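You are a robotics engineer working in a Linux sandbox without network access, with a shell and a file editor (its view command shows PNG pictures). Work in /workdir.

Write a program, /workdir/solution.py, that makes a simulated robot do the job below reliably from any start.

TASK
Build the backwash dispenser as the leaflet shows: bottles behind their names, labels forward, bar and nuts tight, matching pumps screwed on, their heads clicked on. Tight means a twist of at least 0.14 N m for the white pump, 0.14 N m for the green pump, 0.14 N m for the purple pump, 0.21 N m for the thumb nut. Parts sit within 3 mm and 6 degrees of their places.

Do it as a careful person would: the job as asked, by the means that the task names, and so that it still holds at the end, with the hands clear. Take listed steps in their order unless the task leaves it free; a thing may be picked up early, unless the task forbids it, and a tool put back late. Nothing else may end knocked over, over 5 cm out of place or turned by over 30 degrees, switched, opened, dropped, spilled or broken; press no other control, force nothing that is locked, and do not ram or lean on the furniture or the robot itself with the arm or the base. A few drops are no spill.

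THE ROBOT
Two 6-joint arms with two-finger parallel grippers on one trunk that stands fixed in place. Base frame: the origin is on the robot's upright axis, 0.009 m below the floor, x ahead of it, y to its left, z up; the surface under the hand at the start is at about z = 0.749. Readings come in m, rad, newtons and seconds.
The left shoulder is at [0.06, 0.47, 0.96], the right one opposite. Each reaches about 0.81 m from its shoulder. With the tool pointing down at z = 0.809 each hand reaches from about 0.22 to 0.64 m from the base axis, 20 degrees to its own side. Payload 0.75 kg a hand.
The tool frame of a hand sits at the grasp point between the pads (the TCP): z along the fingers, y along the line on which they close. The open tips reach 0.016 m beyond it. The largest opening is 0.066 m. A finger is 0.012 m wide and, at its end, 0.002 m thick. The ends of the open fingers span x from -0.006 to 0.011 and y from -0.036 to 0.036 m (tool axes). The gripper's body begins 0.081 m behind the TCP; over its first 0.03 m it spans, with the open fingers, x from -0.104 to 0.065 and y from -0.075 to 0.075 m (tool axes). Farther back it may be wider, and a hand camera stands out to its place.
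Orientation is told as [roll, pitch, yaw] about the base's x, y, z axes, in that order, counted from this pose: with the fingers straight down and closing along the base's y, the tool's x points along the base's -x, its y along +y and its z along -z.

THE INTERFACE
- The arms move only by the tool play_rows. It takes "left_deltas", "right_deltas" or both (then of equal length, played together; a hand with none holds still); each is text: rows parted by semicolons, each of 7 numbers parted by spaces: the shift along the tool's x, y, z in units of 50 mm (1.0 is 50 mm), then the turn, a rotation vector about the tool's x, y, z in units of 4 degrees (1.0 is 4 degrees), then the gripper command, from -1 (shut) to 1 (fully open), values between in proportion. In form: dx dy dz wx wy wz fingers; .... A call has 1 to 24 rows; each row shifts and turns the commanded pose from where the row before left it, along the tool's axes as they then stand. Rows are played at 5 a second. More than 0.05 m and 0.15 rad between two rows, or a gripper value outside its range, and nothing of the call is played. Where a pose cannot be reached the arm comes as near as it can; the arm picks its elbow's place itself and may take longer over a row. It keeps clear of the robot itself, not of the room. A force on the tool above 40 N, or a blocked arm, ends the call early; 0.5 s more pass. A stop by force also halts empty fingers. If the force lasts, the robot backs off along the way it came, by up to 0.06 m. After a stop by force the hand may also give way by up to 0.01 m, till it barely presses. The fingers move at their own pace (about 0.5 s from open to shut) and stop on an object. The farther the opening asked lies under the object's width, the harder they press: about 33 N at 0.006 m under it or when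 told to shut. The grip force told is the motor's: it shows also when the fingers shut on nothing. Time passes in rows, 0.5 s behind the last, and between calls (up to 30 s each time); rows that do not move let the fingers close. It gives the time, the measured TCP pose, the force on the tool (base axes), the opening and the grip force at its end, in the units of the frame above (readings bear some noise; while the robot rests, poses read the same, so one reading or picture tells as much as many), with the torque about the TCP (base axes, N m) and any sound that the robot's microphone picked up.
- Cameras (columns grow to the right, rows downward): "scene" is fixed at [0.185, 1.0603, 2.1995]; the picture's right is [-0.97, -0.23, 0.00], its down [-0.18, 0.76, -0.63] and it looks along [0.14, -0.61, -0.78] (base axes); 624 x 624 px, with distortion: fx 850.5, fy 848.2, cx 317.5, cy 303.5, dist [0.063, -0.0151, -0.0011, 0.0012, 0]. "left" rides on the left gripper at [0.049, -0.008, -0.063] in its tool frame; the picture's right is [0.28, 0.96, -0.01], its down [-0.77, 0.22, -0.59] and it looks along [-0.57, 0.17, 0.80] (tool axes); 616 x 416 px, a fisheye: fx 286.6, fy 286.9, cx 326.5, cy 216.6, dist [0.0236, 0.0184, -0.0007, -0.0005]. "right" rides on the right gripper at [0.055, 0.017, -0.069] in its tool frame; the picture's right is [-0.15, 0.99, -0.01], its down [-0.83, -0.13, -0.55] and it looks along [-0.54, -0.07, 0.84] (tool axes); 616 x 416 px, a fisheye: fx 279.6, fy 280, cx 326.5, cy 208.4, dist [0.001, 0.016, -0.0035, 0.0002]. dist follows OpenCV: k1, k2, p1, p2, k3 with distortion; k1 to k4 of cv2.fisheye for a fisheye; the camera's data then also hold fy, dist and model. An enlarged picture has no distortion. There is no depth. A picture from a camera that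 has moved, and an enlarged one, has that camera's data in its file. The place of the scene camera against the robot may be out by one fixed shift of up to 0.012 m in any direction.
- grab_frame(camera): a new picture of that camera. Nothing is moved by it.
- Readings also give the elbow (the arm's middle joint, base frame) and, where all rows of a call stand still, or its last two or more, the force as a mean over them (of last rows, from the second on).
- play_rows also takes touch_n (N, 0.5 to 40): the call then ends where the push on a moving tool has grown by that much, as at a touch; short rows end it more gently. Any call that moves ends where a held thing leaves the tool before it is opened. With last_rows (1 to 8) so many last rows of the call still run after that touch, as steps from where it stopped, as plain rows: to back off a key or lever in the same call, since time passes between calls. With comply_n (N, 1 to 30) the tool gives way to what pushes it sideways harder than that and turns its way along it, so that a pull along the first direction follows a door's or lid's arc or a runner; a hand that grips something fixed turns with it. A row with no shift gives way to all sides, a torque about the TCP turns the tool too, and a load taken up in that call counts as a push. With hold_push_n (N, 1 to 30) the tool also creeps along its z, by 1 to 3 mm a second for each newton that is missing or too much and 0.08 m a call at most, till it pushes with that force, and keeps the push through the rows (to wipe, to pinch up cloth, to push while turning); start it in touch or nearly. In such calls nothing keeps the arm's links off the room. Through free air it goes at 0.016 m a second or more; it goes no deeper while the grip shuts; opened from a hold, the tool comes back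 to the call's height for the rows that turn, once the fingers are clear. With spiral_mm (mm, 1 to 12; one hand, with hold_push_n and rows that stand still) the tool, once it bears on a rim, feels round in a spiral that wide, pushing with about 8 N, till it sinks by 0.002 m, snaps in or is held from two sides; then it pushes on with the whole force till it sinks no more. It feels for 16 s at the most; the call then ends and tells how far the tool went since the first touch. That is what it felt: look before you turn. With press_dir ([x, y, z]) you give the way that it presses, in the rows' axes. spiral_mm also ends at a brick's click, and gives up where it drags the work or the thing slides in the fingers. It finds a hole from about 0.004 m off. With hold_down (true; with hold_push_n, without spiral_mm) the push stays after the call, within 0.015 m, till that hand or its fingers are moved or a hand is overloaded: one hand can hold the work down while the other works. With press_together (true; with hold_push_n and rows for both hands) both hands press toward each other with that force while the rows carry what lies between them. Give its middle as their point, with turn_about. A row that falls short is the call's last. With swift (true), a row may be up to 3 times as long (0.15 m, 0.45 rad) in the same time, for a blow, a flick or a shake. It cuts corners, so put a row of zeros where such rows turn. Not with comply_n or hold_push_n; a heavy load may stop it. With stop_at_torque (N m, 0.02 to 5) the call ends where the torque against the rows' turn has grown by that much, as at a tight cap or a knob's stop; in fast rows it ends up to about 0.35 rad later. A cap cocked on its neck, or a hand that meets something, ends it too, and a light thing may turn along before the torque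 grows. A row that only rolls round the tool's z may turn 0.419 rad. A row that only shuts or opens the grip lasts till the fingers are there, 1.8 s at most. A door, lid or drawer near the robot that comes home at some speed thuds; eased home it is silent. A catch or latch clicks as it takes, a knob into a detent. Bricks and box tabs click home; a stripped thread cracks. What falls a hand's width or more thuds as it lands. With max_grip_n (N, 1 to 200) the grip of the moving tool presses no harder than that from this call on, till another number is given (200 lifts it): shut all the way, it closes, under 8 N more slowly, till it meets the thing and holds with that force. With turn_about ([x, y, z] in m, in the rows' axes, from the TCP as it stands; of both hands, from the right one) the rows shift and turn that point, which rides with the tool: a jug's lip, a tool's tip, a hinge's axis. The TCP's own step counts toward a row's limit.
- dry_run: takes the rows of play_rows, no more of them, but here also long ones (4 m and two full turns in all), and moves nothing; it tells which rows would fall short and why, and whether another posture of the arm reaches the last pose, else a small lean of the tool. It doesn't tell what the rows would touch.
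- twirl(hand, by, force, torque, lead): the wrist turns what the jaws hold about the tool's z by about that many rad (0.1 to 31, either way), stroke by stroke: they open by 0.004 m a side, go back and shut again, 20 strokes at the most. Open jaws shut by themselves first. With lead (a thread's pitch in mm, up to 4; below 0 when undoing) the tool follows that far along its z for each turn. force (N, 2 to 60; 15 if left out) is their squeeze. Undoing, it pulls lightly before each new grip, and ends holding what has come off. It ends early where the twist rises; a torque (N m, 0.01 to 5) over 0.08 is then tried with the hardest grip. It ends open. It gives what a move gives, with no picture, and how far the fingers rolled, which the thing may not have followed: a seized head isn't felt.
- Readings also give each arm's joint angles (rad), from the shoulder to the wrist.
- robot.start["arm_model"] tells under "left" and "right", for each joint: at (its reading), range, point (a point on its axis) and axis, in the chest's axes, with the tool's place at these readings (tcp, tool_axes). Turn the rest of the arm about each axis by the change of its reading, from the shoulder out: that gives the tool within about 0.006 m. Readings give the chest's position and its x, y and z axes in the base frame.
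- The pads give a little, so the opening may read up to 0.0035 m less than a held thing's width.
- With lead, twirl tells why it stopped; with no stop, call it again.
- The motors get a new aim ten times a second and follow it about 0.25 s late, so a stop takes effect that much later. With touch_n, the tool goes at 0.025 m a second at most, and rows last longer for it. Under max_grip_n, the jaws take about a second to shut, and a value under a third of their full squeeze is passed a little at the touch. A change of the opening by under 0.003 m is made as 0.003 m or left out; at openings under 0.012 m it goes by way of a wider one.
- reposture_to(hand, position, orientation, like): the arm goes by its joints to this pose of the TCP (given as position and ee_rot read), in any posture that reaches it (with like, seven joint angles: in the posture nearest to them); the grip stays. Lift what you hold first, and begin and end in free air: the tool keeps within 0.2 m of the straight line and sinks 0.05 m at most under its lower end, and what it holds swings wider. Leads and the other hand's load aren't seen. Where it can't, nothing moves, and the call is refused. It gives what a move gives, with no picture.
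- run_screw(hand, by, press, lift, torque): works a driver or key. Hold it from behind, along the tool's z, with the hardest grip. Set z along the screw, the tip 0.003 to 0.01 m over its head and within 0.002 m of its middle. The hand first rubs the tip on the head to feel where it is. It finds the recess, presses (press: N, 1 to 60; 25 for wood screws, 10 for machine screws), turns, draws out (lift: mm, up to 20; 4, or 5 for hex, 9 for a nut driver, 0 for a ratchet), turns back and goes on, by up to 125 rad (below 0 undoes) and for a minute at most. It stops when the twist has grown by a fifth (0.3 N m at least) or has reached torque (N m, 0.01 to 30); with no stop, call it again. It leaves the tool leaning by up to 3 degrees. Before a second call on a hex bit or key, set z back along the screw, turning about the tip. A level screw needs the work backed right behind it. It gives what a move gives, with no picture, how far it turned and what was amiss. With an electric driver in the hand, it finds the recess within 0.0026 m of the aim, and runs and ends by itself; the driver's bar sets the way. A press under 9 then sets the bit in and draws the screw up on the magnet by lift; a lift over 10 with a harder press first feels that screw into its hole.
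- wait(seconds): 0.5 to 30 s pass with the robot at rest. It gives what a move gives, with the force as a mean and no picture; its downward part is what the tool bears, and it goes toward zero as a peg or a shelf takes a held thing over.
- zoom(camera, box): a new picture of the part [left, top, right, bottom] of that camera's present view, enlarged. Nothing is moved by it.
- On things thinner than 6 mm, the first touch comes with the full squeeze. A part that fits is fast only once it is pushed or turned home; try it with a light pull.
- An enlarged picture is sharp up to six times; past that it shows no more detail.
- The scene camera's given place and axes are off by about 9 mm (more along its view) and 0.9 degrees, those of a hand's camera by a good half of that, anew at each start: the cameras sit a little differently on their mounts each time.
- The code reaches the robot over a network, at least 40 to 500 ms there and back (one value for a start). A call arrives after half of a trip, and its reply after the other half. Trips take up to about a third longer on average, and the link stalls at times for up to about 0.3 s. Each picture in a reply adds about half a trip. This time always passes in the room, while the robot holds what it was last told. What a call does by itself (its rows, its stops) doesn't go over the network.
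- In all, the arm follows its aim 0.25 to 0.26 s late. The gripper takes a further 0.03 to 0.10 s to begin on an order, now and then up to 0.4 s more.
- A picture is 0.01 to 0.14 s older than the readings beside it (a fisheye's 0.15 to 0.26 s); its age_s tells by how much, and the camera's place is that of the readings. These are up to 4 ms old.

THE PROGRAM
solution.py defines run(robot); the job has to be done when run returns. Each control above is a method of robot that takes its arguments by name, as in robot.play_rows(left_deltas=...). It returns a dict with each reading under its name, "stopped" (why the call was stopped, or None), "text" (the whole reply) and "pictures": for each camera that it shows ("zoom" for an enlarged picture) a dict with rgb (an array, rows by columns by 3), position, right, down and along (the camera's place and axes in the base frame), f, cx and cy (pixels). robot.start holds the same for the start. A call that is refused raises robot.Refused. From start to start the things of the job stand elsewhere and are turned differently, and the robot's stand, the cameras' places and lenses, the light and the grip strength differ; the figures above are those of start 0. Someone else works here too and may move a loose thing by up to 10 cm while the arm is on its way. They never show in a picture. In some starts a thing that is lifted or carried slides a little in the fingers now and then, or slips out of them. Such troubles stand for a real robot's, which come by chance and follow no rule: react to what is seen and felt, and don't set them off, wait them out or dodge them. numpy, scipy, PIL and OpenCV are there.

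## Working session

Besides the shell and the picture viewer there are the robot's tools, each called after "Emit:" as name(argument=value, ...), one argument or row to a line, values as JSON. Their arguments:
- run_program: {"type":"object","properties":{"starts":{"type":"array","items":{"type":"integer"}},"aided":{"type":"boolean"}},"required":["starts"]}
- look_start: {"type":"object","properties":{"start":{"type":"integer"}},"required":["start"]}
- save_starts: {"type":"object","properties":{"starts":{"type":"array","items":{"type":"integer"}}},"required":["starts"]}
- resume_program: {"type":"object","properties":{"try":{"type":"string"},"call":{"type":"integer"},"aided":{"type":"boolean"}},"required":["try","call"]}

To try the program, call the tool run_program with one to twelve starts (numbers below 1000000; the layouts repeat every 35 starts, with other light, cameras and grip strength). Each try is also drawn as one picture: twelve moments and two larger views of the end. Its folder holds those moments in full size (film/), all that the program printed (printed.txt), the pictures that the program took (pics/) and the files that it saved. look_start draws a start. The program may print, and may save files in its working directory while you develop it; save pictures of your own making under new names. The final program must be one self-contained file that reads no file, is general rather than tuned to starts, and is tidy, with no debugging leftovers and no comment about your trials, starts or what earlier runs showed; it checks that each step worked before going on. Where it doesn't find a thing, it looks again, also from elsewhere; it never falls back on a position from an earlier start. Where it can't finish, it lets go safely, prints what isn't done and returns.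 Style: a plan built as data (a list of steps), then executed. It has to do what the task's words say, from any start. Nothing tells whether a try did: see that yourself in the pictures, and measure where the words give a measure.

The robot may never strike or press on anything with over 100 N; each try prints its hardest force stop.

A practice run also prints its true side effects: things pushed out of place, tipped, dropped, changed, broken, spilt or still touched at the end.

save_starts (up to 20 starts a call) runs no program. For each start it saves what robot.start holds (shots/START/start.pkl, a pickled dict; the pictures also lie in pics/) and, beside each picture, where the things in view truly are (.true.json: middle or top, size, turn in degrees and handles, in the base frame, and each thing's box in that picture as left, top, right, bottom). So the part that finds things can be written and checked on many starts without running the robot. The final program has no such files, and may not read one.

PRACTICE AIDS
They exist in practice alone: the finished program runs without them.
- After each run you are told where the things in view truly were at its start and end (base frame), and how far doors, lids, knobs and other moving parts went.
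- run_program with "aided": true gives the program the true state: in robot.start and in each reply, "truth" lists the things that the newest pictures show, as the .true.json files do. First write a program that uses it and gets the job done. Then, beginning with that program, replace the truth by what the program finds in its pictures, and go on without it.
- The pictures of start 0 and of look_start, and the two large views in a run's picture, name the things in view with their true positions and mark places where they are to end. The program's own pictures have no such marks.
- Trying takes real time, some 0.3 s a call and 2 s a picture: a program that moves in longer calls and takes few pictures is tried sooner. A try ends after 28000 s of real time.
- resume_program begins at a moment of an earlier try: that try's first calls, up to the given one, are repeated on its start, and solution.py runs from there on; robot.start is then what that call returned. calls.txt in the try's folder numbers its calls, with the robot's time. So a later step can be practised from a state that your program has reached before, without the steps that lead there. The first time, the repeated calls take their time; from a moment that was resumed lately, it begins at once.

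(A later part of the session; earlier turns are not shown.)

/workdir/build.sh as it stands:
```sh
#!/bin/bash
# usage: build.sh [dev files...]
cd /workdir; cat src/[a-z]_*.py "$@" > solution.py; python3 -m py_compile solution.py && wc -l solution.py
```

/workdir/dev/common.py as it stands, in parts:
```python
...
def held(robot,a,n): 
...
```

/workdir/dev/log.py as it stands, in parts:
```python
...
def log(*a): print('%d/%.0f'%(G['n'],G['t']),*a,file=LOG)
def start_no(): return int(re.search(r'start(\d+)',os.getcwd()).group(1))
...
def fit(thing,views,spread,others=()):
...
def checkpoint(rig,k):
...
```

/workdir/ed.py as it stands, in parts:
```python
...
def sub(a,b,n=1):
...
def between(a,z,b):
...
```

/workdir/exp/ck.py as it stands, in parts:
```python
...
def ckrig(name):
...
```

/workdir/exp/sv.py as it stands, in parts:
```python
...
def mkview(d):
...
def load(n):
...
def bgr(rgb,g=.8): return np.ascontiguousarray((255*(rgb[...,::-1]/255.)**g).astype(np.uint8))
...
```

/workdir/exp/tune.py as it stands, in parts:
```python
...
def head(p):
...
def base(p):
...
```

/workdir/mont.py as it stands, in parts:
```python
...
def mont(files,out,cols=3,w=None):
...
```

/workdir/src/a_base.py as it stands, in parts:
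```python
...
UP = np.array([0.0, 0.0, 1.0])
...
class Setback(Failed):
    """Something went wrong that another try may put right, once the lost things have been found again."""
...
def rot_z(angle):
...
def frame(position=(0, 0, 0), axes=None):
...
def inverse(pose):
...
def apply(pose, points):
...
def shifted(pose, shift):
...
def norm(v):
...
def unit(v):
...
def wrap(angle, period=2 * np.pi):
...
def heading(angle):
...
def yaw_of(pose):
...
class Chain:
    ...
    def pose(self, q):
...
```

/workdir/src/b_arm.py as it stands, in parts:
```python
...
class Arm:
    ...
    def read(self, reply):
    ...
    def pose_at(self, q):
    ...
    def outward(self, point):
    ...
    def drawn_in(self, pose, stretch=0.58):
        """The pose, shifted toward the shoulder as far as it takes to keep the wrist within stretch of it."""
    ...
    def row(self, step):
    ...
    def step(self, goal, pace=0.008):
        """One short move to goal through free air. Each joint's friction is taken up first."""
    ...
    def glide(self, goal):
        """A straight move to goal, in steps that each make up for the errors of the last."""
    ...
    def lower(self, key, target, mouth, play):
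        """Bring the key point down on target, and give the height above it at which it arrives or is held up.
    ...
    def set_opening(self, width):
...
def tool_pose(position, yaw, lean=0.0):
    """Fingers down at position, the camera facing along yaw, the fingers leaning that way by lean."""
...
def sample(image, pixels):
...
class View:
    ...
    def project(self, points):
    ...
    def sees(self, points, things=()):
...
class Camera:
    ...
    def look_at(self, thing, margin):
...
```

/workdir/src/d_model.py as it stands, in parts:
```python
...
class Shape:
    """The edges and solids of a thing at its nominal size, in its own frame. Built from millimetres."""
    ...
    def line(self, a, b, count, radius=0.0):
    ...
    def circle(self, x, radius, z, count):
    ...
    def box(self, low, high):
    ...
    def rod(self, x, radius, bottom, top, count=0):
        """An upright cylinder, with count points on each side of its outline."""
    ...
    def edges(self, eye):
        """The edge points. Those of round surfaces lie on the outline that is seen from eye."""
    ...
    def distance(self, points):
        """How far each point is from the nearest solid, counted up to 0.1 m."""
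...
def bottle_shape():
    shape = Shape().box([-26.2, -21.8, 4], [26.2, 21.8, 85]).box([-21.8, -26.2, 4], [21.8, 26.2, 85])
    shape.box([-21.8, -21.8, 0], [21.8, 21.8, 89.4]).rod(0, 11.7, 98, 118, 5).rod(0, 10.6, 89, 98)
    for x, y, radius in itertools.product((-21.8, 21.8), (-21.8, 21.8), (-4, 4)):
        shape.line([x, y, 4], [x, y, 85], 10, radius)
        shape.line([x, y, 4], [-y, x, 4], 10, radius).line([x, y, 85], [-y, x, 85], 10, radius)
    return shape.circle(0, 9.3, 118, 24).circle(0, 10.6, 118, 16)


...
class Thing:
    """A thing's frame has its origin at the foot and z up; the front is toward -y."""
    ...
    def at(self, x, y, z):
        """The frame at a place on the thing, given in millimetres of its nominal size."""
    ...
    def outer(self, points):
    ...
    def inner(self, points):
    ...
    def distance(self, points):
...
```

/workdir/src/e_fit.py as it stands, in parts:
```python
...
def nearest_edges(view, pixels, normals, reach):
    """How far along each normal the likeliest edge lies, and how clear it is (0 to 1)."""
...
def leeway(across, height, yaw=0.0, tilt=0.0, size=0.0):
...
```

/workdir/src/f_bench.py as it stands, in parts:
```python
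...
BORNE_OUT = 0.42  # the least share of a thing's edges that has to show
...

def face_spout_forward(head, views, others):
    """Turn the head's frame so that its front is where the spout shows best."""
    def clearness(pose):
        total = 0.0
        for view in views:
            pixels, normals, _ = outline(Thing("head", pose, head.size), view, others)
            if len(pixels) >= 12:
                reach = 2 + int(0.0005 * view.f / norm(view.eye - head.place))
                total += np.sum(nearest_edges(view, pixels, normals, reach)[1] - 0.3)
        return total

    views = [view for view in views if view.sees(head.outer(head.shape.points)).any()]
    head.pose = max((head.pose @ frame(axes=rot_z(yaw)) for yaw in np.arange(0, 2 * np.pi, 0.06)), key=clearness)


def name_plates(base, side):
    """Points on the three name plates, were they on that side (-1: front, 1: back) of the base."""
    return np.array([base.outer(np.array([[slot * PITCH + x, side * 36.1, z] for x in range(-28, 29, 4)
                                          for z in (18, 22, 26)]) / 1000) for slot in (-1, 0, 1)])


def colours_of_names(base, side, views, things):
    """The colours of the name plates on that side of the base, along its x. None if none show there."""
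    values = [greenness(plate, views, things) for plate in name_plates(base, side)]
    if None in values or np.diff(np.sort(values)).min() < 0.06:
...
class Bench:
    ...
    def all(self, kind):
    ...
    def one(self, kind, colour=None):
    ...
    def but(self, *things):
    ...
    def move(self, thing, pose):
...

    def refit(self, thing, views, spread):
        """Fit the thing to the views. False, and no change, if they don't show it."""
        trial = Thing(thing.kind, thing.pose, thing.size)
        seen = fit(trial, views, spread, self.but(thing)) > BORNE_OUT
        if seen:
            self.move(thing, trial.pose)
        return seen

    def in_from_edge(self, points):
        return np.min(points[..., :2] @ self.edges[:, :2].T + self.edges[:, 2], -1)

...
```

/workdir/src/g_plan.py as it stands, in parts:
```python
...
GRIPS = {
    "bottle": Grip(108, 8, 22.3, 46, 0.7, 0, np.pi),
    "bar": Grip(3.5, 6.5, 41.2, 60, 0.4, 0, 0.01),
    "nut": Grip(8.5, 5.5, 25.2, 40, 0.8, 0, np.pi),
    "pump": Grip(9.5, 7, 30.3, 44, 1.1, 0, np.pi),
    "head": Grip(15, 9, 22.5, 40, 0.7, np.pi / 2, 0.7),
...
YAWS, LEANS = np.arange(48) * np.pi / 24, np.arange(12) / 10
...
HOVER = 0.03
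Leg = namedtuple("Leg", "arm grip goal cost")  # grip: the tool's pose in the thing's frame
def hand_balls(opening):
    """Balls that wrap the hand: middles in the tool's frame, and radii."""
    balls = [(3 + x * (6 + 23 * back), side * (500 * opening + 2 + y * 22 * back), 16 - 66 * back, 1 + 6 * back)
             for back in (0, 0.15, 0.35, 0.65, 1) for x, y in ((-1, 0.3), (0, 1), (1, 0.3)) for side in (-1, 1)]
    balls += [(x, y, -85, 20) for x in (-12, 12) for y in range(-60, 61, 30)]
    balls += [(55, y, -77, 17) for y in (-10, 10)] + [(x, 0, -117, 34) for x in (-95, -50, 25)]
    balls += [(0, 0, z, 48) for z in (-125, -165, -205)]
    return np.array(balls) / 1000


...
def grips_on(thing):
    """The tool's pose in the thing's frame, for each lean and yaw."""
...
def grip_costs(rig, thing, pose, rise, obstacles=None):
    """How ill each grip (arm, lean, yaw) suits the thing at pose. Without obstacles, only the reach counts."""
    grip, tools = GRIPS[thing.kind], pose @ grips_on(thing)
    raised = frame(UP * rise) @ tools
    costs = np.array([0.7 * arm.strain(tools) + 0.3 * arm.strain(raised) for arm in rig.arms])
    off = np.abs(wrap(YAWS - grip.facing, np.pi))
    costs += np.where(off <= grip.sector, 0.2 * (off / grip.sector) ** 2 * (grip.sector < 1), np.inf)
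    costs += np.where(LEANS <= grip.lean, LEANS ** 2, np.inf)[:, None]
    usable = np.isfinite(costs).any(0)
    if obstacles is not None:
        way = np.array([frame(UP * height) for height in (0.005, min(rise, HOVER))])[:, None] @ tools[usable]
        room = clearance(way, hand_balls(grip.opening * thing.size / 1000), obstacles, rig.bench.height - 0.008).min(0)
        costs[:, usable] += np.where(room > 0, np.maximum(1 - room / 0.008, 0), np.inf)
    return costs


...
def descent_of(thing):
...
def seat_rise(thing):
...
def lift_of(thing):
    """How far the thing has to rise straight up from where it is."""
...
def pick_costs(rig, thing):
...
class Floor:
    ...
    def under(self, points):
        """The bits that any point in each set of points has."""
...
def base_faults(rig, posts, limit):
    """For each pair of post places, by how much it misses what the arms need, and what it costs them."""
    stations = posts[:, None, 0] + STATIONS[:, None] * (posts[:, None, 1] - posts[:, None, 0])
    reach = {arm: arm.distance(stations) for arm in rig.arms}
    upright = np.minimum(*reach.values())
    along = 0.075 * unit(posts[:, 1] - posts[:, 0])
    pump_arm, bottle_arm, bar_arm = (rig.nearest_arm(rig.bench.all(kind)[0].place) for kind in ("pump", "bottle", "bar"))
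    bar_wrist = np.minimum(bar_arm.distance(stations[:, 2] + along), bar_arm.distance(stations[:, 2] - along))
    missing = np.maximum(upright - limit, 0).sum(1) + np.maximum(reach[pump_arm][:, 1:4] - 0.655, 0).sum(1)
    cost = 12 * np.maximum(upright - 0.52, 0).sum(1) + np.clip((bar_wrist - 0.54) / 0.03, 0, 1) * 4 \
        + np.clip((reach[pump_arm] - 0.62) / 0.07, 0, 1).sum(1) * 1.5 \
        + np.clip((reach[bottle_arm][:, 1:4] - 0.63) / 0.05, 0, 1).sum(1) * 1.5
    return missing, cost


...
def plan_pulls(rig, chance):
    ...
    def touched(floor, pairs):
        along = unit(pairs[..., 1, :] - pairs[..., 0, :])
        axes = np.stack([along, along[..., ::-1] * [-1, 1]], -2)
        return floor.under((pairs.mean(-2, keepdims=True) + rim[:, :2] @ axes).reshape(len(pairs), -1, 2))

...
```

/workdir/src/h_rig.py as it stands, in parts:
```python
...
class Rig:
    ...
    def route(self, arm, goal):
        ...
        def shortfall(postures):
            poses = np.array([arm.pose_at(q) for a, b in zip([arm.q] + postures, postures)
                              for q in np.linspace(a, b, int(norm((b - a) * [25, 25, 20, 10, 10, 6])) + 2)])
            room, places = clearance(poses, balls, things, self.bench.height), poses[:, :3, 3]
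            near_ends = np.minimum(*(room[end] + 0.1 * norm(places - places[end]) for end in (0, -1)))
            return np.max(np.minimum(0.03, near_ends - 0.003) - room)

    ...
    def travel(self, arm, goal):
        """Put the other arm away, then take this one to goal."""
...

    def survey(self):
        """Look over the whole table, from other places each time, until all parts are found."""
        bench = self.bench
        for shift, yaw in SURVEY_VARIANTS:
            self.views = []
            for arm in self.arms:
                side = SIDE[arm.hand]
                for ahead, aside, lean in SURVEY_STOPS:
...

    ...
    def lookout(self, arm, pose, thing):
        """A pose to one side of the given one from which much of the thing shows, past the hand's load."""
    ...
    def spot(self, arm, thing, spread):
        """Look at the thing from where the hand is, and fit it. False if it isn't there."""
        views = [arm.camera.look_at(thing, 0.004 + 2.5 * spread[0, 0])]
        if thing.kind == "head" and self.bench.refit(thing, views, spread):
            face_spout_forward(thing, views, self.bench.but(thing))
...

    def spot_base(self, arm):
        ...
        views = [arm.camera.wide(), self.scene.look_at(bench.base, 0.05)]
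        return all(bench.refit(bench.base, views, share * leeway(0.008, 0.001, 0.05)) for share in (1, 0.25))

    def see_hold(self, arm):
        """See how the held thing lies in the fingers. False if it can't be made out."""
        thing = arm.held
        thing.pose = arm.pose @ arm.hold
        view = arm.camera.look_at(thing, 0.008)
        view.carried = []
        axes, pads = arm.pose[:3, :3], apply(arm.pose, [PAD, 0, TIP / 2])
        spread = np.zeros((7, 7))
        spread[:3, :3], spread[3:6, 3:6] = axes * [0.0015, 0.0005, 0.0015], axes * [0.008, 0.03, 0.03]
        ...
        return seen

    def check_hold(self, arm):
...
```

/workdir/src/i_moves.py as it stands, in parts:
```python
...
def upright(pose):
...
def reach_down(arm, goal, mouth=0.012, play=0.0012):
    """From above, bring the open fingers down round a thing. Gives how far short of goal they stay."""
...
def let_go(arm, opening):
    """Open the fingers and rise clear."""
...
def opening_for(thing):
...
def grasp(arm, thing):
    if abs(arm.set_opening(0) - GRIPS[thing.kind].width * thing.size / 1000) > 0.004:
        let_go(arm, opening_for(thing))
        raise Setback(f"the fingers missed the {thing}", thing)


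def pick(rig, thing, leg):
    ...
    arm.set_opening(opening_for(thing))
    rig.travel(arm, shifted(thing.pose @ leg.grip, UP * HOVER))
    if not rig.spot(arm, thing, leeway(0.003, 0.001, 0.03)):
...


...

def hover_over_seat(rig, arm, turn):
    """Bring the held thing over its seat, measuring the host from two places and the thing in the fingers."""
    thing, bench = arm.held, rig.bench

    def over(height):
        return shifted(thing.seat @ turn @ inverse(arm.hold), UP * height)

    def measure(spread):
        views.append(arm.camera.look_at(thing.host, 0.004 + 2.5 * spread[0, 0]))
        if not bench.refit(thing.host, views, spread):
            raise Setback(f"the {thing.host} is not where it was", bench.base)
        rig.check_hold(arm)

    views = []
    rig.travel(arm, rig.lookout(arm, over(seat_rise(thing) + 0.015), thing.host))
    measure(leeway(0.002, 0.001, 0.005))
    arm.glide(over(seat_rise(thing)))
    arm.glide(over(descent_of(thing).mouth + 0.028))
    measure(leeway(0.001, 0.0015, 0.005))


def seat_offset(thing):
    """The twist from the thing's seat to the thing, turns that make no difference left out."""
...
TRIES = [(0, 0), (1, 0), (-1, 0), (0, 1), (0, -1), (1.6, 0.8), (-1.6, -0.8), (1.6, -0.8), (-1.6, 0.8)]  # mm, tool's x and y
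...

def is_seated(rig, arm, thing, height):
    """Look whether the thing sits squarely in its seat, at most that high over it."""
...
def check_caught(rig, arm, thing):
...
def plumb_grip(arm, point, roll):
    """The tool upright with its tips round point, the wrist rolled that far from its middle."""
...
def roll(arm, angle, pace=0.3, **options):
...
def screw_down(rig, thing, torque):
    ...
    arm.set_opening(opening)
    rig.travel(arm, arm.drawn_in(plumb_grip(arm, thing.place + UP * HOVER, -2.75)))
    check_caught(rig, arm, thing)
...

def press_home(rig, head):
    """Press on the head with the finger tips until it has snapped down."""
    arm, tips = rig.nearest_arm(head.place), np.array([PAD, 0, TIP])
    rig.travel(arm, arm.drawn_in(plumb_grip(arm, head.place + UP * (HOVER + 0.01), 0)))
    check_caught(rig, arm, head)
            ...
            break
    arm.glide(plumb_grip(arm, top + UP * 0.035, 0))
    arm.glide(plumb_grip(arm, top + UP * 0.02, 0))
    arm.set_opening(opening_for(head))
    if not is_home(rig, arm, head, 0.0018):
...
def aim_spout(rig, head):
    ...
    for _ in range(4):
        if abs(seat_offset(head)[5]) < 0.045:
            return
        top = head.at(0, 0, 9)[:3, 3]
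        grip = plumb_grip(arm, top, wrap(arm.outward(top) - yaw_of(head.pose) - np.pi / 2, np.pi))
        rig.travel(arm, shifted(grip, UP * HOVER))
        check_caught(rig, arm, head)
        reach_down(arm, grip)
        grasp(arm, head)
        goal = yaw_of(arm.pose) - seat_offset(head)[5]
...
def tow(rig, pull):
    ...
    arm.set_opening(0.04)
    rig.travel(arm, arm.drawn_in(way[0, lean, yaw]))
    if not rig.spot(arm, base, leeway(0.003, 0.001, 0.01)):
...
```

View /workdir/v/a.jpg

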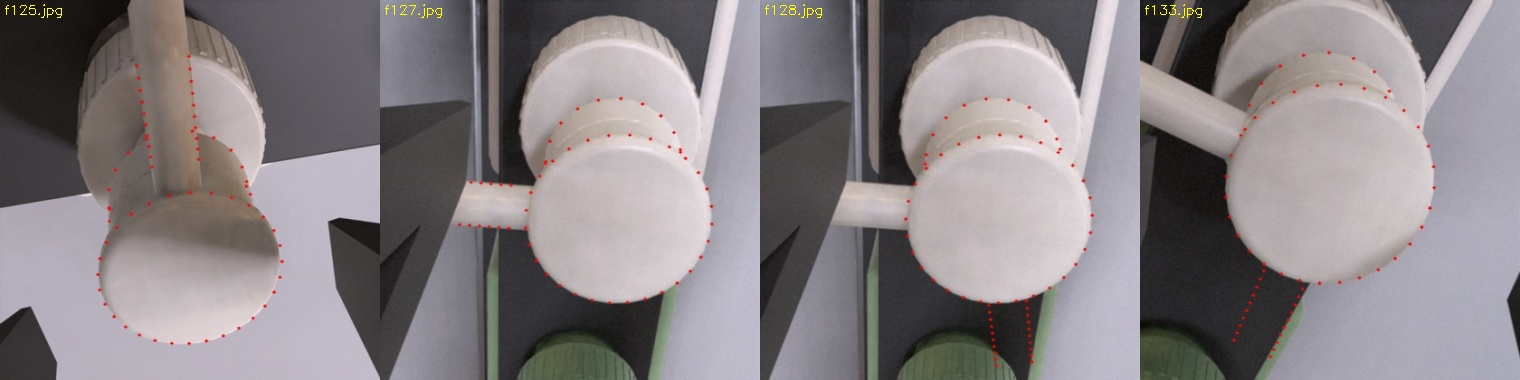

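```bash
cd /workdir && cat ed.py && cat > /tmp/e.py <<'E'
from ed import *
sub('''    shape.box([-21.8, -21.8, 0], [21.8, 21.8, 89.4]).rod(0, 11.7, 98, 118, 5).rod(0, 10.6, 89, 98)
''','''    shape.box([-21.8, -21.8, 0], [21.8, 21.8, 89.4]).rod(0, 11.85, 90, 116.5, 8).rod(0, 10.7, 116, 117.9)
''')
sub('''    return shape.circle(0, 9.3, 118, 24).circle(0, 10.6, 118, 16)''',
'''    shape.circle(0, 11.95, 90.3, 16).circle(0, 12, 106, 24)
    return shape.circle(0, 9.35, 117.9, 28).circle(0, 10.7, 117.9, 20)''')
between('def face_spout_forward','def name_plates','''def face_spout_forward(head, views, others):
    """Turn the head's frame to where the spout shows, between two edges, if that is clearly not at its front."""
    spout = Shape()
    for side in (-1, 1):
        spout.line([0, -14, 16.7], [0, -28, 16.7], 10, 2.9 * side)

    def clearness(pose):
        trial, total = Thing("spout", pose, head.size, spout), 0.0
        for view in views:
            points = trial.outer(spout.edges(trial.inner(view.eye)))
            seen, pixels = view.sees(points, others).reshape(2, -1).all(0), view.project(points)
            reach = 2 + int(0.0005 * view.f / norm(view.eye - head.place))
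            clear = nearest_edges(view, pixels, unit(pixels - np.roll(pixels, 10, 0)), reach)[1].reshape(2, -1)
            paint = sample(view.log, view.project(np.vstack([head.outer([0, 0, 0.018]), points.reshape(2, -1, 3).mean(0)])))
            total += np.sum(seen * clear.min(0) / (1 + norm(paint[1:] - paint[0]) ** 2))
        return total

    views = [view for view in views if view.sees(head.outer(head.shape.points)).any()]
    best = max((head.pose @ frame(axes=rot_z(yaw)) for yaw in np.arange(0, 2 * np.pi, 0.06)), key=clearness)
    if clearness(best) > 1.2 * clearness(head.pose) + 1:
        head.pose = best


''')
sub('''        views = [arm.camera.look_at(thing, 0.004 + 2.5 * spread[0, 0])]
        if thing.kind == "head" and''','''        views = [arm.camera.look_at(thing, 0.02 if thing.kind == "head" else 0.004 + 2.5 * spread[0, 0])]
        if thing.kind == "head" and''')
sub('''    def survey(self):''','''    def approach(self, arm, goal):
        """Travel to a goal close over something. A long move can end a centimetre off, so it ends higher up."""
        self.travel(arm, arm.drawn_in(shifted(goal, UP * 0.02), 0.585))
        arm.glide(arm.drawn_in(goal, 0.59))

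    def survey(self):''')
sub('''room[end] + 0.1 * norm''','''room[end] + 0.2 * norm''')
sub('''    rig.travel(arm, shifted(thing.pose @ leg.grip, UP * HOVER))''','''    rig.approach(arm, shifted(thing.pose @ leg.grip, UP * HOVER))''')
sub('''    rig.travel(arm, arm.drawn_in(plumb_grip(arm, thing.place + UP * HOVER, -2.75)))''','''    rig.approach(arm, plumb_grip(arm, thing.place + UP * HOVER, -2.75))''')
sub('''    rig.travel(arm, arm.drawn_in(plumb_grip(arm, head.place + UP * (HOVER + 0.01), 0)))''','''    rig.approach(arm, across_spout(arm, head, HOVER + 0.01))''')
sub('''    arm.glide(plumb_grip(arm, top + UP * 0.035, 0))
    arm.glide(plumb_grip(arm, top + UP * 0.02, 0))
''','''    arm.glide(across_spout(arm, head, 0.055))
    arm.glide(across_spout(arm, head, 0.04))
''')
sub('''def press_home(rig, head):''','''def across_spout(arm, head, height):
    """The tool upright with its tips that high over the head's foot, a finger on either side of the spout."""
    return plumb_grip(arm, head.place + UP * height, wrap(arm.outward(head.place) - yaw_of(head.pose) - np.pi / 2, np.pi))


def press_home(rig, head):''')
sub('''        top = head.at(0, 0, 9)[:3, 3]
        grip = plumb_grip(arm, top, wrap(arm.outward(top) - yaw_of(head.pose) - np.pi / 2, np.pi))
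        rig.travel(arm, shifted(grip, UP * HOVER))
        check_caught(rig, arm, head)
        reach_down(arm, grip)
''','''        rig.approach(arm, across_spout(arm, head, HOVER + 0.01))
        check_caught(rig, arm, head)
        if abs(seat_offset(head)[5]) < 0.06:
            return
        reach_down(arm, across_spout(arm, head, 0.009), play=0.0005)
''')
sub('''        if abs(seat_offset(head)[5]) < 0.045:
            return
        rig.approach''','''        if abs(seat_offset(head)[5]) < 0.04:
            return
        rig.approach''')
# base
sub('''        return all(bench.refit(bench.base, views, share * leeway(0.008, 0.001, 0.05)) for share in (1, 0.25))''',
'''        guesses = [bench.base.at(x, y, 0) for x in (-20, 0, 20) for y in (-15, 0, 15)]
        return bench.refit(bench.base, views, leeway(0.007, 0.001, 0.05), guesses) \\
            and bench.refit(bench.base, views, leeway(0.002, 0.0003, 0.012))''')
between('    def refit(self','    def in_from_edge','''    def refit(self, thing, views, spread, guesses=()):
        """Fit the thing to the views, from its pose or from the guesses. False, and no change, if they don't show it."""
        trials = [Thing(thing.kind, pose, thing.size) for pose in guesses or [thing.pose]]
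        supports = [fit(trial, views, spread, self.but(thing)) for trial in trials]
        seen = max(supports) > BORNE_OUT
        if seen:
            self.move(thing, trials[np.argmax(supports)].pose)
        return seen

''')
sub('''    arm.set_opening(0)
    start = arm.pose
''','''    if arm.set_opening(0) < 0.008:
        raise Setback("the fingers missed the post", base)
    start = arm.pose
''')
sub('''    rig.travel(arm, arm.drawn_in(way[0, lean, yaw]))''','''    rig.travel(arm, arm.drawn_in(way[0, lean, yaw]))''')
sub('''        return floor.under((pairs.mean(-2, keepdims=True) + rim[:, :2] @ axes).reshape(len(pairs), -1, 2))''',
'''        middles = pairs.mean(-2).reshape(len(pairs), -1, 2)
        return np.bitwise_or.reduce([floor.under(middles + (point @ axes).reshape(middles.shape)) for point in rim[:, :2]])''')
sub('''np.clip((bar_wrist - 0.54) / 0.03, 0, 1) * 4''','''np.clip((bar_wrist - 0.54) / 0.04, 0, 1) * 15''')
sub('''np.where(room > 0, np.maximum(1 - room / 0.008, 0), np.inf)''','''np.where(room > 0, 4 * np.maximum(1 - room / 0.008, 0) ** 2, np.inf)''')
sub('''    balls += [(x, y, -85, 20) for x in (-12, 12) for y in range(-60, 61, 30)]
    balls += [(55, y, -77, 17) for y in (-10, 10)] + [(x, 0, -117, 34) for x in (-95, -50, 25)]''',
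'''    balls += [(x, y, -85, 20) for x in (-12, 12) for y in range(-60, 61, 30)]
    balls += [(55, y, -77, 17) for y in (-10, 10)] + [(x, 0, -117, 34) for x in (-95, -50, 25)]''')
between('def hover_over_seat','def seat_offset','''def hover_over_seat(rig, arm, turn):
    """Bring the held thing over its seat, measuring the host from two places and the thing in the fingers."""
    thing, host, bench = arm.held, arm.held.host, rig.bench

    def over(height):
        return shifted(thing.seat @ turn @ inverse(arm.hold), UP * height)

    rig.travel(arm, rig.lookout(arm, over(seat_rise(thing) + 0.015), host))
    first = arm.camera.look_at(host, 0.009)
    if not bench.refit(host, [first], leeway(0.002, 0.001, 0.005)):
        raise Setback(f"the {host} is not where it was", bench.base)
    rig.check_hold(arm)
    arm.glide(over(seat_rise(thing)))
    arm.glide(over(descent_of(thing).mouth + 0.028))
    second = arm.camera.look_at(host, 0.007)
    bench.refit(host, [first, second], leeway(0.001, 0.0015, 0.005, 0.004 * (host.kind == "bottle")))
    bench.refit(host, [second], leeway(0.0005, 0.0003, 0.002))
    rig.check_hold(arm)


''')
between('TRIES = ','def is_seated','''TRIES = [(0, 0), (0, 0), (-1.3, 0), (1.3, 0), (0, 1.3), (0, -1.3), (-2.5, 0), (2.5, 0)]  # mm, tool's x and y


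def insert(rig, arm, turn):
    """Lower the held thing into its seat. Where it is held up at the mouth, measure anew and try again."""
    thing, host, (_, mouth, caught, loose) = arm.held, arm.held.host, descent_of(arm.held)
    aim = loose - 0.001
    hover_over_seat(rig, arm, turn)
    for offset in TRIES:
        seat = shifted(thing.seat @ turn, upright(arm.pose)[:3, :2] @ offset / 1000)
        arm.step(shifted(seat @ inverse(arm.hold), UP * (mouth + 0.017)))
        height = aim + arm.lower(arm.hold[:3, 3], seat[:3, 3] + UP * aim, mouth - aim, 0.0005)
        if height < caught:
            return let_go(arm, opening_for(thing))
        arm.glide(shifted(arm.pose, UP * 0.028))
        if abs(height - mouth) < 0.003:  # the touch tells the mouth's height better than the pictures did
            rig.bench.move(host, shifted(host.pose, UP * (height - mouth)))
        rig.spot(arm, host, leeway(0.0012, 0.0001, 0.003))
        rig.check_hold(arm)
    raise Setback(f"the {thing} won't go in", rig.bench.base)


''')
sub('''    thing = arm.held
    thing.pose = goal
    rig.travel''','''    thing = arm.held
    thing.pose = arm.pose @ arm.hold
    if thing.is_over_seat:
        arm.glide(shifted(arm.pose, UP * lift_of(thing)))
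    thing.pose = goal
    rig.travel''')
E
PYTHONPATH=. python3 /tmp/e.py && ./build.sh dev/log.py; ls cache/ck | grep '^52_' | tr '\n' ' '; grep -E "STEP 2|pick" runs/038_start52/log.txt | head -5
```

```text
import glob
def sub(a,b,n=1):
    fs=[f for f in glob.glob('/workdir/src/*.py')+['/workdir/dev/log.py'] if a in open(f).read()]
    assert len(fs)==1,(fs,a); s=open(fs[0]).read(); assert s.count(a)==n,(s.count(a),a); open(fs[0],'w').write(s.replace(a,b))
def between(a,z,b):
    fs=[f for f in glob.glob('/workdir/src/*.py')+['/workdir/dev/log.py'] if a in open(f).read()]
    assert len(fs)==1,(fs,a); s=open(fs[0]).read(); i=s.index(a); j=s.index(z,i) if z else len(s); open(fs[0],'w').write(s[:i]+b+s[j:])
2374 solution.py
52_112.6.pkl 52_114.2.pkl 52_1143.8.pkl 52_1392.0.pkl 52_1529.0.pkl 52_1662.7.pkl 52_1805.8.pkl 52_1905.8.pkl 52_2007.4.pkl 52_463.8.pkl 52_489.6.pkl 52_630.5.pkl 52_720.4.pkl 52_778.0.pkl 52_842.4.pkl 52_926.5.pkl 61/113 STEP 2 bring the base within reach cpu18
61/113  pick white head right lean 0.0 cost 0.9 r 0.43->0.45 to [ 470.  -275.   752.7] y-15.0 t0.0
95/172  pick nut right lean 0.0 cost 0.7 r 0.44->0.49 to [ 520.  -300.   752.7] y-15.0 t0.0
134/223  pick bar left lean 0.3 cost 3.0 r 0.47->0.54 to [595.  500.  752.7] y180.0 t0.0
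310/490  pick white bottle left lean 0.2 cost 2.5 r 0.53->0.51 to [545.  325.  752.7] y-150.0 t0.0
```

```bash
cd /workdir && cat > /tmp/t.py <<'E'
exec(open('/workdir/exp/ck.py').read())
rig=ckrig('52_112.6'); b=rig.bench.one('bottle','purple'); a=rig.arms[0]
R=np.load('/workdir/runs/038_start52/raw.npy'); H=hand_balls(.063)
for r in R[(R[:,0]>134)&(R[:,0]<157)&(R[:,1]==1)][::2]:
    P=a.pose_at(r[2:8]); d=b.distance(apply(P,H[:,:3]))-H[:,3]
    print(int(r[0]),P[:3,3]*1e3,'%.1f'%(d.min()*1e3),H[d.argmin()]*1e3,apply(inverse(P),b.outer([[0,0,.118],[0,0,.088]])).ravel()*1e3,r[20:])
E
python3 /tmp/t.py; ls runs/038_start52/film
```

```text
140 [462.7 237.6 799.4] 5.9 [-12.  60. -85.  20.] [-27.3  92.7 -74.5 -18.7  93.5 -44.1] [-8.   3.7  3.3]
143 [467.8 230.5 795.8] -0.2 [-12.  60. -85.  20.] [-24.9  87.5 -76.2 -15.6  87.4 -46. ] [-7.5  4.7  2.5]
145 [466.4 230.3 792.3] 0.1 [  3.   55.5 -50.    7. ] [-24.7  89.5 -79.  -15.5  89.1 -48.8] [ 2.1 -1.7  1.9]
147 [467.2 230.4 789.8] 0.2 [  3.   55.5 -50.    7. ] [-25.8  89.3 -80.7 -16.5  88.8 -50.5] [ 2.2 -1.1  2.5]
149 [466.6 230.3 787.2] 0.4 [  3.   55.5 -50.    7. ] [-26.5  89.9 -83.3 -17.2  89.3 -53.1] [ 2.3 -0.1  3.6]
151 [467.3 230.3 782.5] -0.6 [-12.  60. -85.  20.] [-28.3  88.4 -88.5 -19.   88.2 -58.3] [-7.   3.4  2.8]
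153 [467.3 230.7 776.9] -2.5 [-12.  60. -85.  20.] [-30.3  88.8 -93.5 -21.   88.5 -63.3] [-9.1  4.3  3.1]
156 [466.5 229.7 806.7] 1.4 [  3.   47.8 -26.9   4.9] [-21.1  88.4 -65.8 -11.7  88.2 -35.6] [-1.3  0.1 -6.8]
00_0s.png
01_56s.png
02_113s.png
03_212s.png
04_341s.png
05_527s.png
06_767s.png
07_947s.png
08_1168s.png
09_1519s.png
10_1869s.png
11_2170s.png
```

```bash
cd /workdir && cat dev/survey.py | tail -12 | cut -c1-250; cat > dev/drop.py <<'E'

G['stop']=1
_run2=run
def run(robot):
    _run2(robot); rig=G['rig']; B=rig.bench; rng=np.random.default_rng(start_no()); used=[]
    for t in B.all('head')+B.all('nut')+B.all('pump')[:2]+B.all('bottle')[:2]:
      try:
        c=pick_costs(rig,t); h,l,y=np.unravel_index(c.argmin(),c.shape); a=rig.arms[h]
        if not np.isfinite(c.min()): continue
        pick(rig,t,Leg(a,grips_on(t)[l,y],t.pose,0))
        P=np.c_[rng.uniform(.28,.55,500),rng.uniform(-.5,.5,500),np.full(500,B.height+.006)]; P=P[a.distance(P)<.5]
        d=np.min([B.in_from_edge(P)]+[o.distance(P) for o in B.but(t)]+[norm(P-u)*.7 for u in used],0); p=P[d.argmax()]; used.append(p)
        hgt=rng.uniform(.03,.13); dirn=heading(a.outward(p)+rng.choice([-1.57,1.57]))
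        goal=tool_pose(p-dirn*.07+UP*(hgt+GRIPS[t.kind].height/1000+(.085 if t.kind=='pump' else 0)),a.outward(p)+rng.uniform(-1,1),LEANS[l])
        rig.travel(a,a.drawn_in(goal)); a.held=None
        st=frame(dirn@a.pose[:3,:3]*.02); rows=[a.row(st)]*2; a.fingers=1; rows+=[a.row(st)]*3
        a.read(a.robot.play_rows(**{a.hand+'_deltas':';'.join(rows)})); a.set_opening(.066); t.pose=frame(p); log('DROP',t,p*1e3,'h%.2f'%hgt)
        a.glide(a.drawn_in(shifted(a.pose,UP*.03)))
      except Failed as e: log('EXC',e)
    try:
        B.confirm=lambda v:None; B.missing=[]; rig.survey()
    except Failed: pass
    T=robot.grab_frame(camera='scene')['truth']; T=T['things'] if isinstance(T,dict) else T
    for t in T: log('END',t['name'],t['centre'],t['yaw'],t['tilt'],t['foot_top_z'])
    V=[dict(jpg=cv2.imencode('.png',v.rgb)[1],f=v.f,centre=v.centre,pose=v.pose,tool=v.tool,opening=getattr(v,'opening',0)) for v in rig.views]
    G['t']=9999; checkpoint(rig,1); pickle.dump(dict(views=V,truth=T),open('/workdir/cache/drop%d.pkl'%start_no(),'wb'))
E
./build.sh dev/log.py dev/drop.py
```

```text
            views.append(cams['scene'].look(np.array([x,y,.78])+BALL*[.17,.2,.05]))
    for h,a in arms.items():
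        for x,y,l in SURVEY_STOPS:
            q=a.solve(tool_pose([x,SIDE[h]*y,1.03],0,l))
            if q is None: print('no',h,x,y); continue
            a.swing([q]); views.append(cams[h].wide())
            if y>.44: tr(h)
        a.swing([rest_posture(a)])
    D=dict(P=P,n=n,truth=list(T.values()),errors={h:arms[h].errors for h in HANDS},views=[dict(name=v.camera.name,jpg=cv2.imencode('.jpg',v.rgb,[1,96,cv2.IMWRITE_JPEG_SAMPLING_FACTOR,cv2.IMWRITE_JPEG_SAMPLING_FACTOR_444])[1],f=v.f,centre=v.centre,pos
    pickle.dump(D,open('/workdir/cache/survey%d.pkl'%(start_no()%35),'wb'))
    pickle.dump({h:arms[h].errors for h in HANDS}|{h+'m':arms[h].told_mount for h in HANDS}|{'scene':cams['scene'].errors},open('/workdir/cache/cal%d.pkl'%start_no(),'wb'))
    print('e%.2f'%e,'min',c.min(),'scene',c[-2:],len(T),'cpu%.0f'%(t1-t0))
2400 solution.py
```

Emit:
run_program(
  starts=[35,36,37,38,39,40],
  aided=true,
)

```text
start 35: the program ran to its end; ended at 521 s after 324 calls; force stops 0; side effects: bw bottle white was dropped, not set down; picture: runs/040_start35/film.png
truly, at the start (base frame, m): dispenser base middle [0.518, 0.0, 0.806], turned 124.0 degrees; white shampoo bottle middle [0.553, 0.294, 0.804], turned -109.0 degrees; green conditioner bottle middle [0.549, 0.153, 0.804], turned -88.0 degrees; purple toner bottle middle [0.638, 0.326, 0.804], turned -117.0 degrees; locking bar middle [0.46, 0.327, 0.765], turned 54.0 degrees; white pump middle [0.511, -0.311, 0.82], turned -93.0 degrees; white pump head middle [0.353, -0.396, 0.759], turned 76.0 degrees; green pump middle [0.494, -0.256, 0.82], turned -64.0 degrees; green pump head middle [0.293, -0.324, 0.759], turned -60.0 degrees; purple pump middle [0.529, -0.367, 0.82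], turned -136.0 degrees; purple pump head middle [0.4, -0.267, 0.759], turned 116.0 degrees; thumb nut middle [0.314, -0.141, 0.756], turned -51.0 degrees; thumb nut middle [0.299, -0.248, 0.756], turned 93.0 degrees; pump stand middle [0.511, -0.311, 0.796], turned -73.0 degrees; bar rest middle [0.459, 0.333, 0.756], turned -104.0 degrees
truly, at the end (base frame, m): dispenser base middle [0.518, 0.0, 0.806], turned 124.0 degrees; white shampoo bottle middle [0.382, 0.456, 0.804], turned -103.0 degrees; green conditioner bottle middle [0.288, 0.183, 0.774], turned 62.0 degrees; purple toner bottle middle [0.638, 0.326, 0.804], turned -117.0 degrees; locking bar middle [0.46, 0.327, 0.765], turned 54.0 degrees; white pump middle [0.347, -0.222, 0.764], turned 35.0 degrees; white pump head middle [0.433, -0.542, 0.759], turned -13.0 degrees; green pump middle [0.319, -0.56, 0.764], turned 141.0 degrees; green pump head middle [0.49, -0.111, 0.757], turned 32.0 degrees; purple pump middle [0.529, -0.367, 0.82], turned -136.0 degrees; purple pump head middle [0.36, -0.314, 0.759], turned 74.0 degrees; thumb nut middle [0.543, -0.458, 0.756], turned -127.0 degrees; thumb nut middle [0.313, -0.04, 0.756], turned 125.0 degrees

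start 36: the program ran to its end; ended at 490 s after 323 calls; force stops 0; side effects: bw pump green on the floor; bw head green was dropped, not set down; picture: runs/040_start36/film.png
truly, at the start (base frame, m): dispenser base middle [0.495, -0.051, 0.798], turned 15.0 degrees; white shampoo bottle middle [0.656, 0.163, 0.797], turned -56.0 degrees; green conditioner bottle middle [0.556, 0.375, 0.797], turned -100.0 degrees; purple toner bottle middle [0.511, 0.252, 0.797], turned -167.0 degrees; locking bar middle [0.427, 0.215, 0.752], turned 90.0 degrees; white pump middle [0.582, -0.284, 0.813], turned -144.0 degrees; white pump head middle [0.446, -0.264, 0.748], turned -98.0 degrees; green pump middle [0.542, -0.237, 0.813], turned -65.0 degrees; green pump head middle [0.385, -0.514, 0.748], turned -93.0 degrees; purple pump middle [0.622, -0.332, 0.813], turned 78.0 degrees; purple pump head middle [0.413, -0.315, 0.748], turned -125.0 degrees; thumb nut middle [0.32, -0.282, 0.745], turned 22.0 degrees; thumb nut middle [0.362, -0.393, 0.745], turned -84.0 degrees; pump stand middle [0.582, -0.284, 0.788], turned -50.0 degrees; bar rest middle [0.424, 0.215, 0.743], turned -90.0 degrees
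truly, at the end (base frame, m): dispenser base middle [0.495, -0.051, 0.798], turned 15.0 degrees; white shampoo bottle middle [0.356, 0.55, 0.764], turned 36.0 degrees; green conditioner bottle middle [0.58, 0.311, 0.764], turned 128.0 degrees; purple toner bottle middle [0.511, 0.252, 0.797], turned -167.0 degrees; locking bar middle [0.427, 0.215, 0.752], turned 90.0 degrees; white pump middle [0.569, -0.624, 0.754], turned -141.0 degrees; white pump head middle [0.459, -0.424, 0.748], turned -98.0 degrees; green pump middle [0.02, -0.585, 0.014], turned 76.0 degrees; green pump head middle [0.342, -0.172, 0.748], turned 148.0 degrees; purple pump middle [0.622, -0.332, 0.813], turned 78.0 degrees; purple pump head middle [0.366, -0.359, 0.746], turned -26.0 degrees; thumb nut middle [0.335, -0.283, 0.745], turned 2.0 degrees; thumb nut middle [0.37, -0.481, 0.745], turned -42.0 degrees

start 37: the program ran to its end; ended at 482 s after 321 calls; force stops 0; side effects: bw nut0 was dropped, not set down; picture: runs/040_start37/film.png
truly, at the start (base frame, m): dispenser base middle [0.565, -0.034, 0.808], turned -97.0 degrees; white shampoo bottle middle [0.489, 0.324, 0.807], turned -153.0 degrees; green conditioner bottle middle [0.631, 0.4, 0.807], turned -58.0 degrees; purple toner bottle middle [0.594, 0.206, 0.807], turned -94.0 degrees; locking bar middle [0.387, 0.265, 0.763], turned -84.0 degrees; white pump middle [0.594, -0.43, 0.823], turned -61.0 degrees; white pump head middle [0.408, -0.378, 0.759], turned -49.0 degrees; green pump middle [0.666, -0.332, 0.823], turned 122.0 degrees; green pump head middle [0.585, -0.254, 0.759], turned 73.0 degrees; purple pump middle [0.63, -0.381, 0.823], turned 79.0 degrees; purple pump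 head middle [0.408, -0.465, 0.759], turned 84.0 degrees; thumb nut middle [0.482, -0.217, 0.756], turned -89.0 degrees; thumb nut middle [0.376, -0.226, 0.756], turned -72.0 degrees; bar rest middle [0.382, 0.262, 0.755], turned -95.0 degrees
truly, at the end (base frame, m): dispenser base middle [0.565, -0.034, 0.808], turned -97.0 degrees; white shampoo bottle middle [0.43, 0.512, 0.774], turned -132.0 degrees; green conditioner bottle middle [0.54, 0.423, 0.774], turned -18.0 degrees; purple toner bottle middle [0.594, 0.206, 0.807], turned -94.0 degrees; locking bar middle [0.387, 0.265, 0.763], turned -84.0 degrees; white pump middle [0.388, -0.25, 0.765], turned 30.0 degrees; white pump head middle [0.394, -0.342, 0.757], turned -28.0 degrees; green pump middle [0.51, -0.481, 0.765], turned 171.0 degrees; green pump head middle [0.424, -0.116, 0.759], turned -130.0 degrees; purple pump middle [0.63, -0.382, 0.823], turned 79.0 degrees; purple pump head middle [0.449, -0.46, 0.759], turned 56.0 degrees; thumb nut middle [0.461, -0.219, 0.756], turned -119.0 degrees; thumb nut middle [0.538, -0.383, 0.756], turned -75.0 degrees

start 38: the program ran to its end; ended at 470 s after 323 calls; force stops 0; side effects: bw head purple was dropped, not set down; picture: runs/040_start38/film.png
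truly, at the start (base frame, m): dispenser base middle [0.492, 0.024, 0.808], turned 6.0 degrees; white shampoo bottle middle [0.642, 0.239, 0.806], turned -98.0 degrees; green conditioner bottle middle [0.664, 0.37, 0.806], turned 119.0 degrees; purple toner bottle middle [0.549, 0.152, 0.806], turned 18.0 degrees; locking bar middle [0.384, 0.246, 0.764], turned 97.0 degrees; white pump middle [0.633, -0.259, 0.822], turned 146.0 degrees; white pump head middle [0.467, -0.205, 0.758], turned -73.0 degrees; green pump middle [0.564, -0.359, 0.822], turned -103.0 degrees; green pump head middle [0.497, -0.418, 0.758], turned -112.0 degrees; purple pump middle [0.599, -0.309, 0.822], turned 91.0 degrees; purple pump head middle [0.336, -0.148, 0.758], turned -62.0 degrees; thumb nut middle [0.332, -0.235, 0.755], turned -53.0 degrees; thumb nut middle [0.341, -0.327, 0.755], turned -143.0 degrees; bar rest middle [0.387, 0.246, 0.754], turned -89.0 degrees; pump stand middle [0.599, -0.309, 0.797], turned -125.0 degrees
truly, at the end (base frame, m): dispenser base middle [0.492, 0.024, 0.808], turned 6.0 degrees; white shampoo bottle middle [0.553, 0.471, 0.774], turned 85.0 degrees; green conditioner bottle middle [0.47, 0.34, 0.774], turned -35.0 degrees; purple toner bottle middle [0.549, 0.152, 0.806], turned 18.0 degrees; locking bar middle [0.384, 0.246, 0.764], turned 97.0 degrees; white pump middle [0.376, -0.481, 0.764], turned -174.0 degrees; white pump head middle [0.463, -0.234, 0.757], turned 179.0 degrees; green pump middle [0.552, -0.505, 0.764], turned 6.0 degrees; green pump head middle [0.527, -0.401, 0.759], turned -168.0 degrees; purple pump middle [0.599, -0.309, 0.823], turned 91.0 degrees; purple pump head middle [0.413, -0.158, 0.758], turned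 -64.0 degrees; thumb nut middle [0.441, -0.311, 0.755], turned -16.0 degrees; thumb nut middle [0.352, -0.237, 0.755], turned -128.0 degrees

start 39: the program ran to its end; ended at 472 s after 326 calls; force stops 0; side effects: bw pump green was dropped, not set down; picture: runs/040_start39/film.png
truly, at the start (base frame, m): dispenser base middle [0.481, 0.128, 0.79], turned -74.0 degrees; white shampoo bottle middle [0.491, 0.441, 0.788], turned 144.0 degrees; green conditioner bottle middle [0.406, 0.513, 0.788], turned -59.0 degrees; purple toner bottle middle [0.39, 0.389, 0.788], turned -121.0 degrees; locking bar middle [0.287, 0.307, 0.746], turned 87.0 degrees; white pump middle [0.559, -0.177, 0.804], turned -80.0 degrees; white pump head middle [0.484, -0.228, 0.741], turned -96.0 degrees; green pump middle [0.574, -0.296, 0.804], turned -81.0 degrees; green pump head middle [0.434, -0.149, 0.741], turned -59.0 degrees; purple pump middle [0.567, -0.236, 0.804], turned -95.0 degrees; purple pump head middle [0.361, -0.301, 0.741], turned 60.0 degrees; thumb nut middle [0.369, -0.033, 0.738], turned -50.0 degrees; thumb nut middle [0.315, -0.131, 0.738], turned -71.0 degrees; pump stand middle [0.567, -0.236, 0.78], turned -83.0 degrees; bar rest middle [0.289, 0.306, 0.737], turned -98.0 degrees
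truly, at the end (base frame, m): dispenser base middle [0.481, 0.128, 0.79], turned -74.0 degrees; white shampoo bottle middle [0.511, 0.395, 0.788], turned 149.0 degrees; green conditioner bottle middle [0.352, 0.218, 0.756], turned 74.0 degrees; purple toner bottle middle [0.39, 0.389, 0.788], turned -121.0 degrees; locking bar middle [0.288, 0.308, 0.746], turned 86.0 degrees; white pump middle [0.472, -0.352, 0.747], turned -154.0 degrees; white pump head middle [0.382, -0.398, 0.74], turned 165.0 degrees; green pump middle [0.288, -0.212, 0.747], turned -108.0 degrees; green pump head middle [0.487, -0.187, 0.741], turned -23.0 degrees; purple pump middle [0.567, -0.238, 0.804], turned -94.0 degrees; purple pump head middle [0.392, -0.302, 0.741], turned -83.0 degrees; thumb nut middle [0.532, -0.475, 0.738], turned -107.0 degrees; thumb nut middle [0.344, -0.147, 0.738], turned -44.0 degrees

start 40: the program ran to its end; ended at 460 s after 323 calls; force stops 0; side effects: bw pump white on the floor; bw nut1 was dropped, not set down; picture: runs/040_start40/film.png
truly, at the start (base frame, m): dispenser base middle [0.479, -0.022, 0.807], turned 0.0 degrees; white shampoo bottle middle [0.566, 0.236, 0.805], turned 144.0 degrees; green conditioner bottle middle [0.506, 0.072, 0.805], turned -123.0 degrees; purple toner bottle middle [0.532, 0.345, 0.805], turned -106.0 degrees; locking bar middle [0.435, 0.317, 0.762], turned 87.0 degrees; white pump middle [0.617, -0.332, 0.822], turned 60.0 degrees; white pump head middle [0.395, -0.419, 0.757], turned -60.0 degrees; green pump middle [0.607, -0.393, 0.822], turned -116.0 degrees; green pump head middle [0.404, -0.32, 0.757], turned 48.0 degrees; purple pump middle [0.598, -0.454, 0.822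], turned 120.0 degrees; purple pump head middle [0.495, -0.215, 0.757], turned -127.0 degrees; thumb nut middle [0.357, -0.125, 0.753], turned -9.0 degrees; thumb nut middle [0.383, -0.219, 0.753], turned 153.0 degrees; pump stand middle [0.607, -0.393, 0.796], turned -99.0 degrees; bar rest middle [0.44, 0.32, 0.753], turned -93.0 degrees
truly, at the end (base frame, m): dispenser base middle [0.479, -0.022, 0.807], turned 0.0 degrees; white shampoo bottle middle [0.518, 0.571, 0.772], turned -169.0 degrees; green conditioner bottle middle [0.377, 0.18, 0.772], turned 171.0 degrees; purple toner bottle middle [0.532, 0.345, 0.805], turned -106.0 degrees; locking bar middle [0.436, 0.317, 0.762], turned 88.0 degrees; white pump head middle [0.503, -0.469, 0.757], turned -106.0 degrees; green pump middle [0.354, -0.237, 0.762], turned -153.0 degrees; green pump head middle [0.374, -0.295, 0.757], turned 49.0 degrees; purple pump middle [0.598, -0.454, 0.822], turned 120.0 degrees; purple pump head middle [0.493, -0.221, 0.757], turned -54.0 degrees; thumb nut middle [0.426, -0.258, 0.753], turned -59.0 degrees; thumb nut middle [0.368, -0.372, 0.753], turned 148.0 degrees
```

```bash
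cd /workdir && cat > /tmp/t.py <<'E'
exec(open('/workdir/exp/ck.py').read())
ims=[]
for n in range(35,41):
    D=pickle.load(open('/workdir/cache/drop%d.pkl'%n,'rb'))
    print(n,' '.join('%s:%d/%.0f'%(t['name'].split()[-1],t['tilt'],np.diff(t['foot_top_z'])[0]*1e3) for t in sorted(D['truth'],key=lambda t:t['name'].split()[-1]) if t['name'].split()[-1] in('nut','head','pump','bottle')))
    V=[mkview(v) for v in D['views']]
    if n in (35,38): ims+=[bgr(V[4].rgb),bgr(V[8].rgb)]
mont(ims,'/workdir/v/a.jpg',2,600)
E
python3 /tmp/t.py; grep -h EXC runs/040*/log.txt
```

```text
35 bottle:0/111 bottle:90/49 bottle:0/111 head:180/20 head:85/37 head:0/20 nut:0/13 nut:0/13 pump:90/37 pump:90/37 pump:0/112
36 bottle:90/52 bottle:90/52 bottle:0/118 head:0/21 head:180/21 head:84/39 nut:0/14 nut:0/14 pump:90/45 pump:90/38 pump:0/119
37 bottle:90/51 bottle:90/51 bottle:0/116 head:85/39 head:180/20 head:0/20 nut:0/14 nut:0/14 pump:90/43 pump:90/39 pump:0/116
38 bottle:90/51 bottle:90/51 bottle:0/116 head:85/38 head:85/31 head:0/21 nut:0/14 nut:0/14 pump:90/38 pump:90/37 pump:0/117
39 bottle:0/114 bottle:90/51 bottle:0/114 head:85/38 head:180/21 head:180/21 nut:0/14 nut:0/14 pump:90/34 pump:90/44 pump:0/115
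40 bottle:90/52 bottle:90/52 bottle:0/118 head:180/21 head:180/21 head:0/21 nut:0/14 nut:0/14 pump:90/42 pump:90/45 pump:0/119
```

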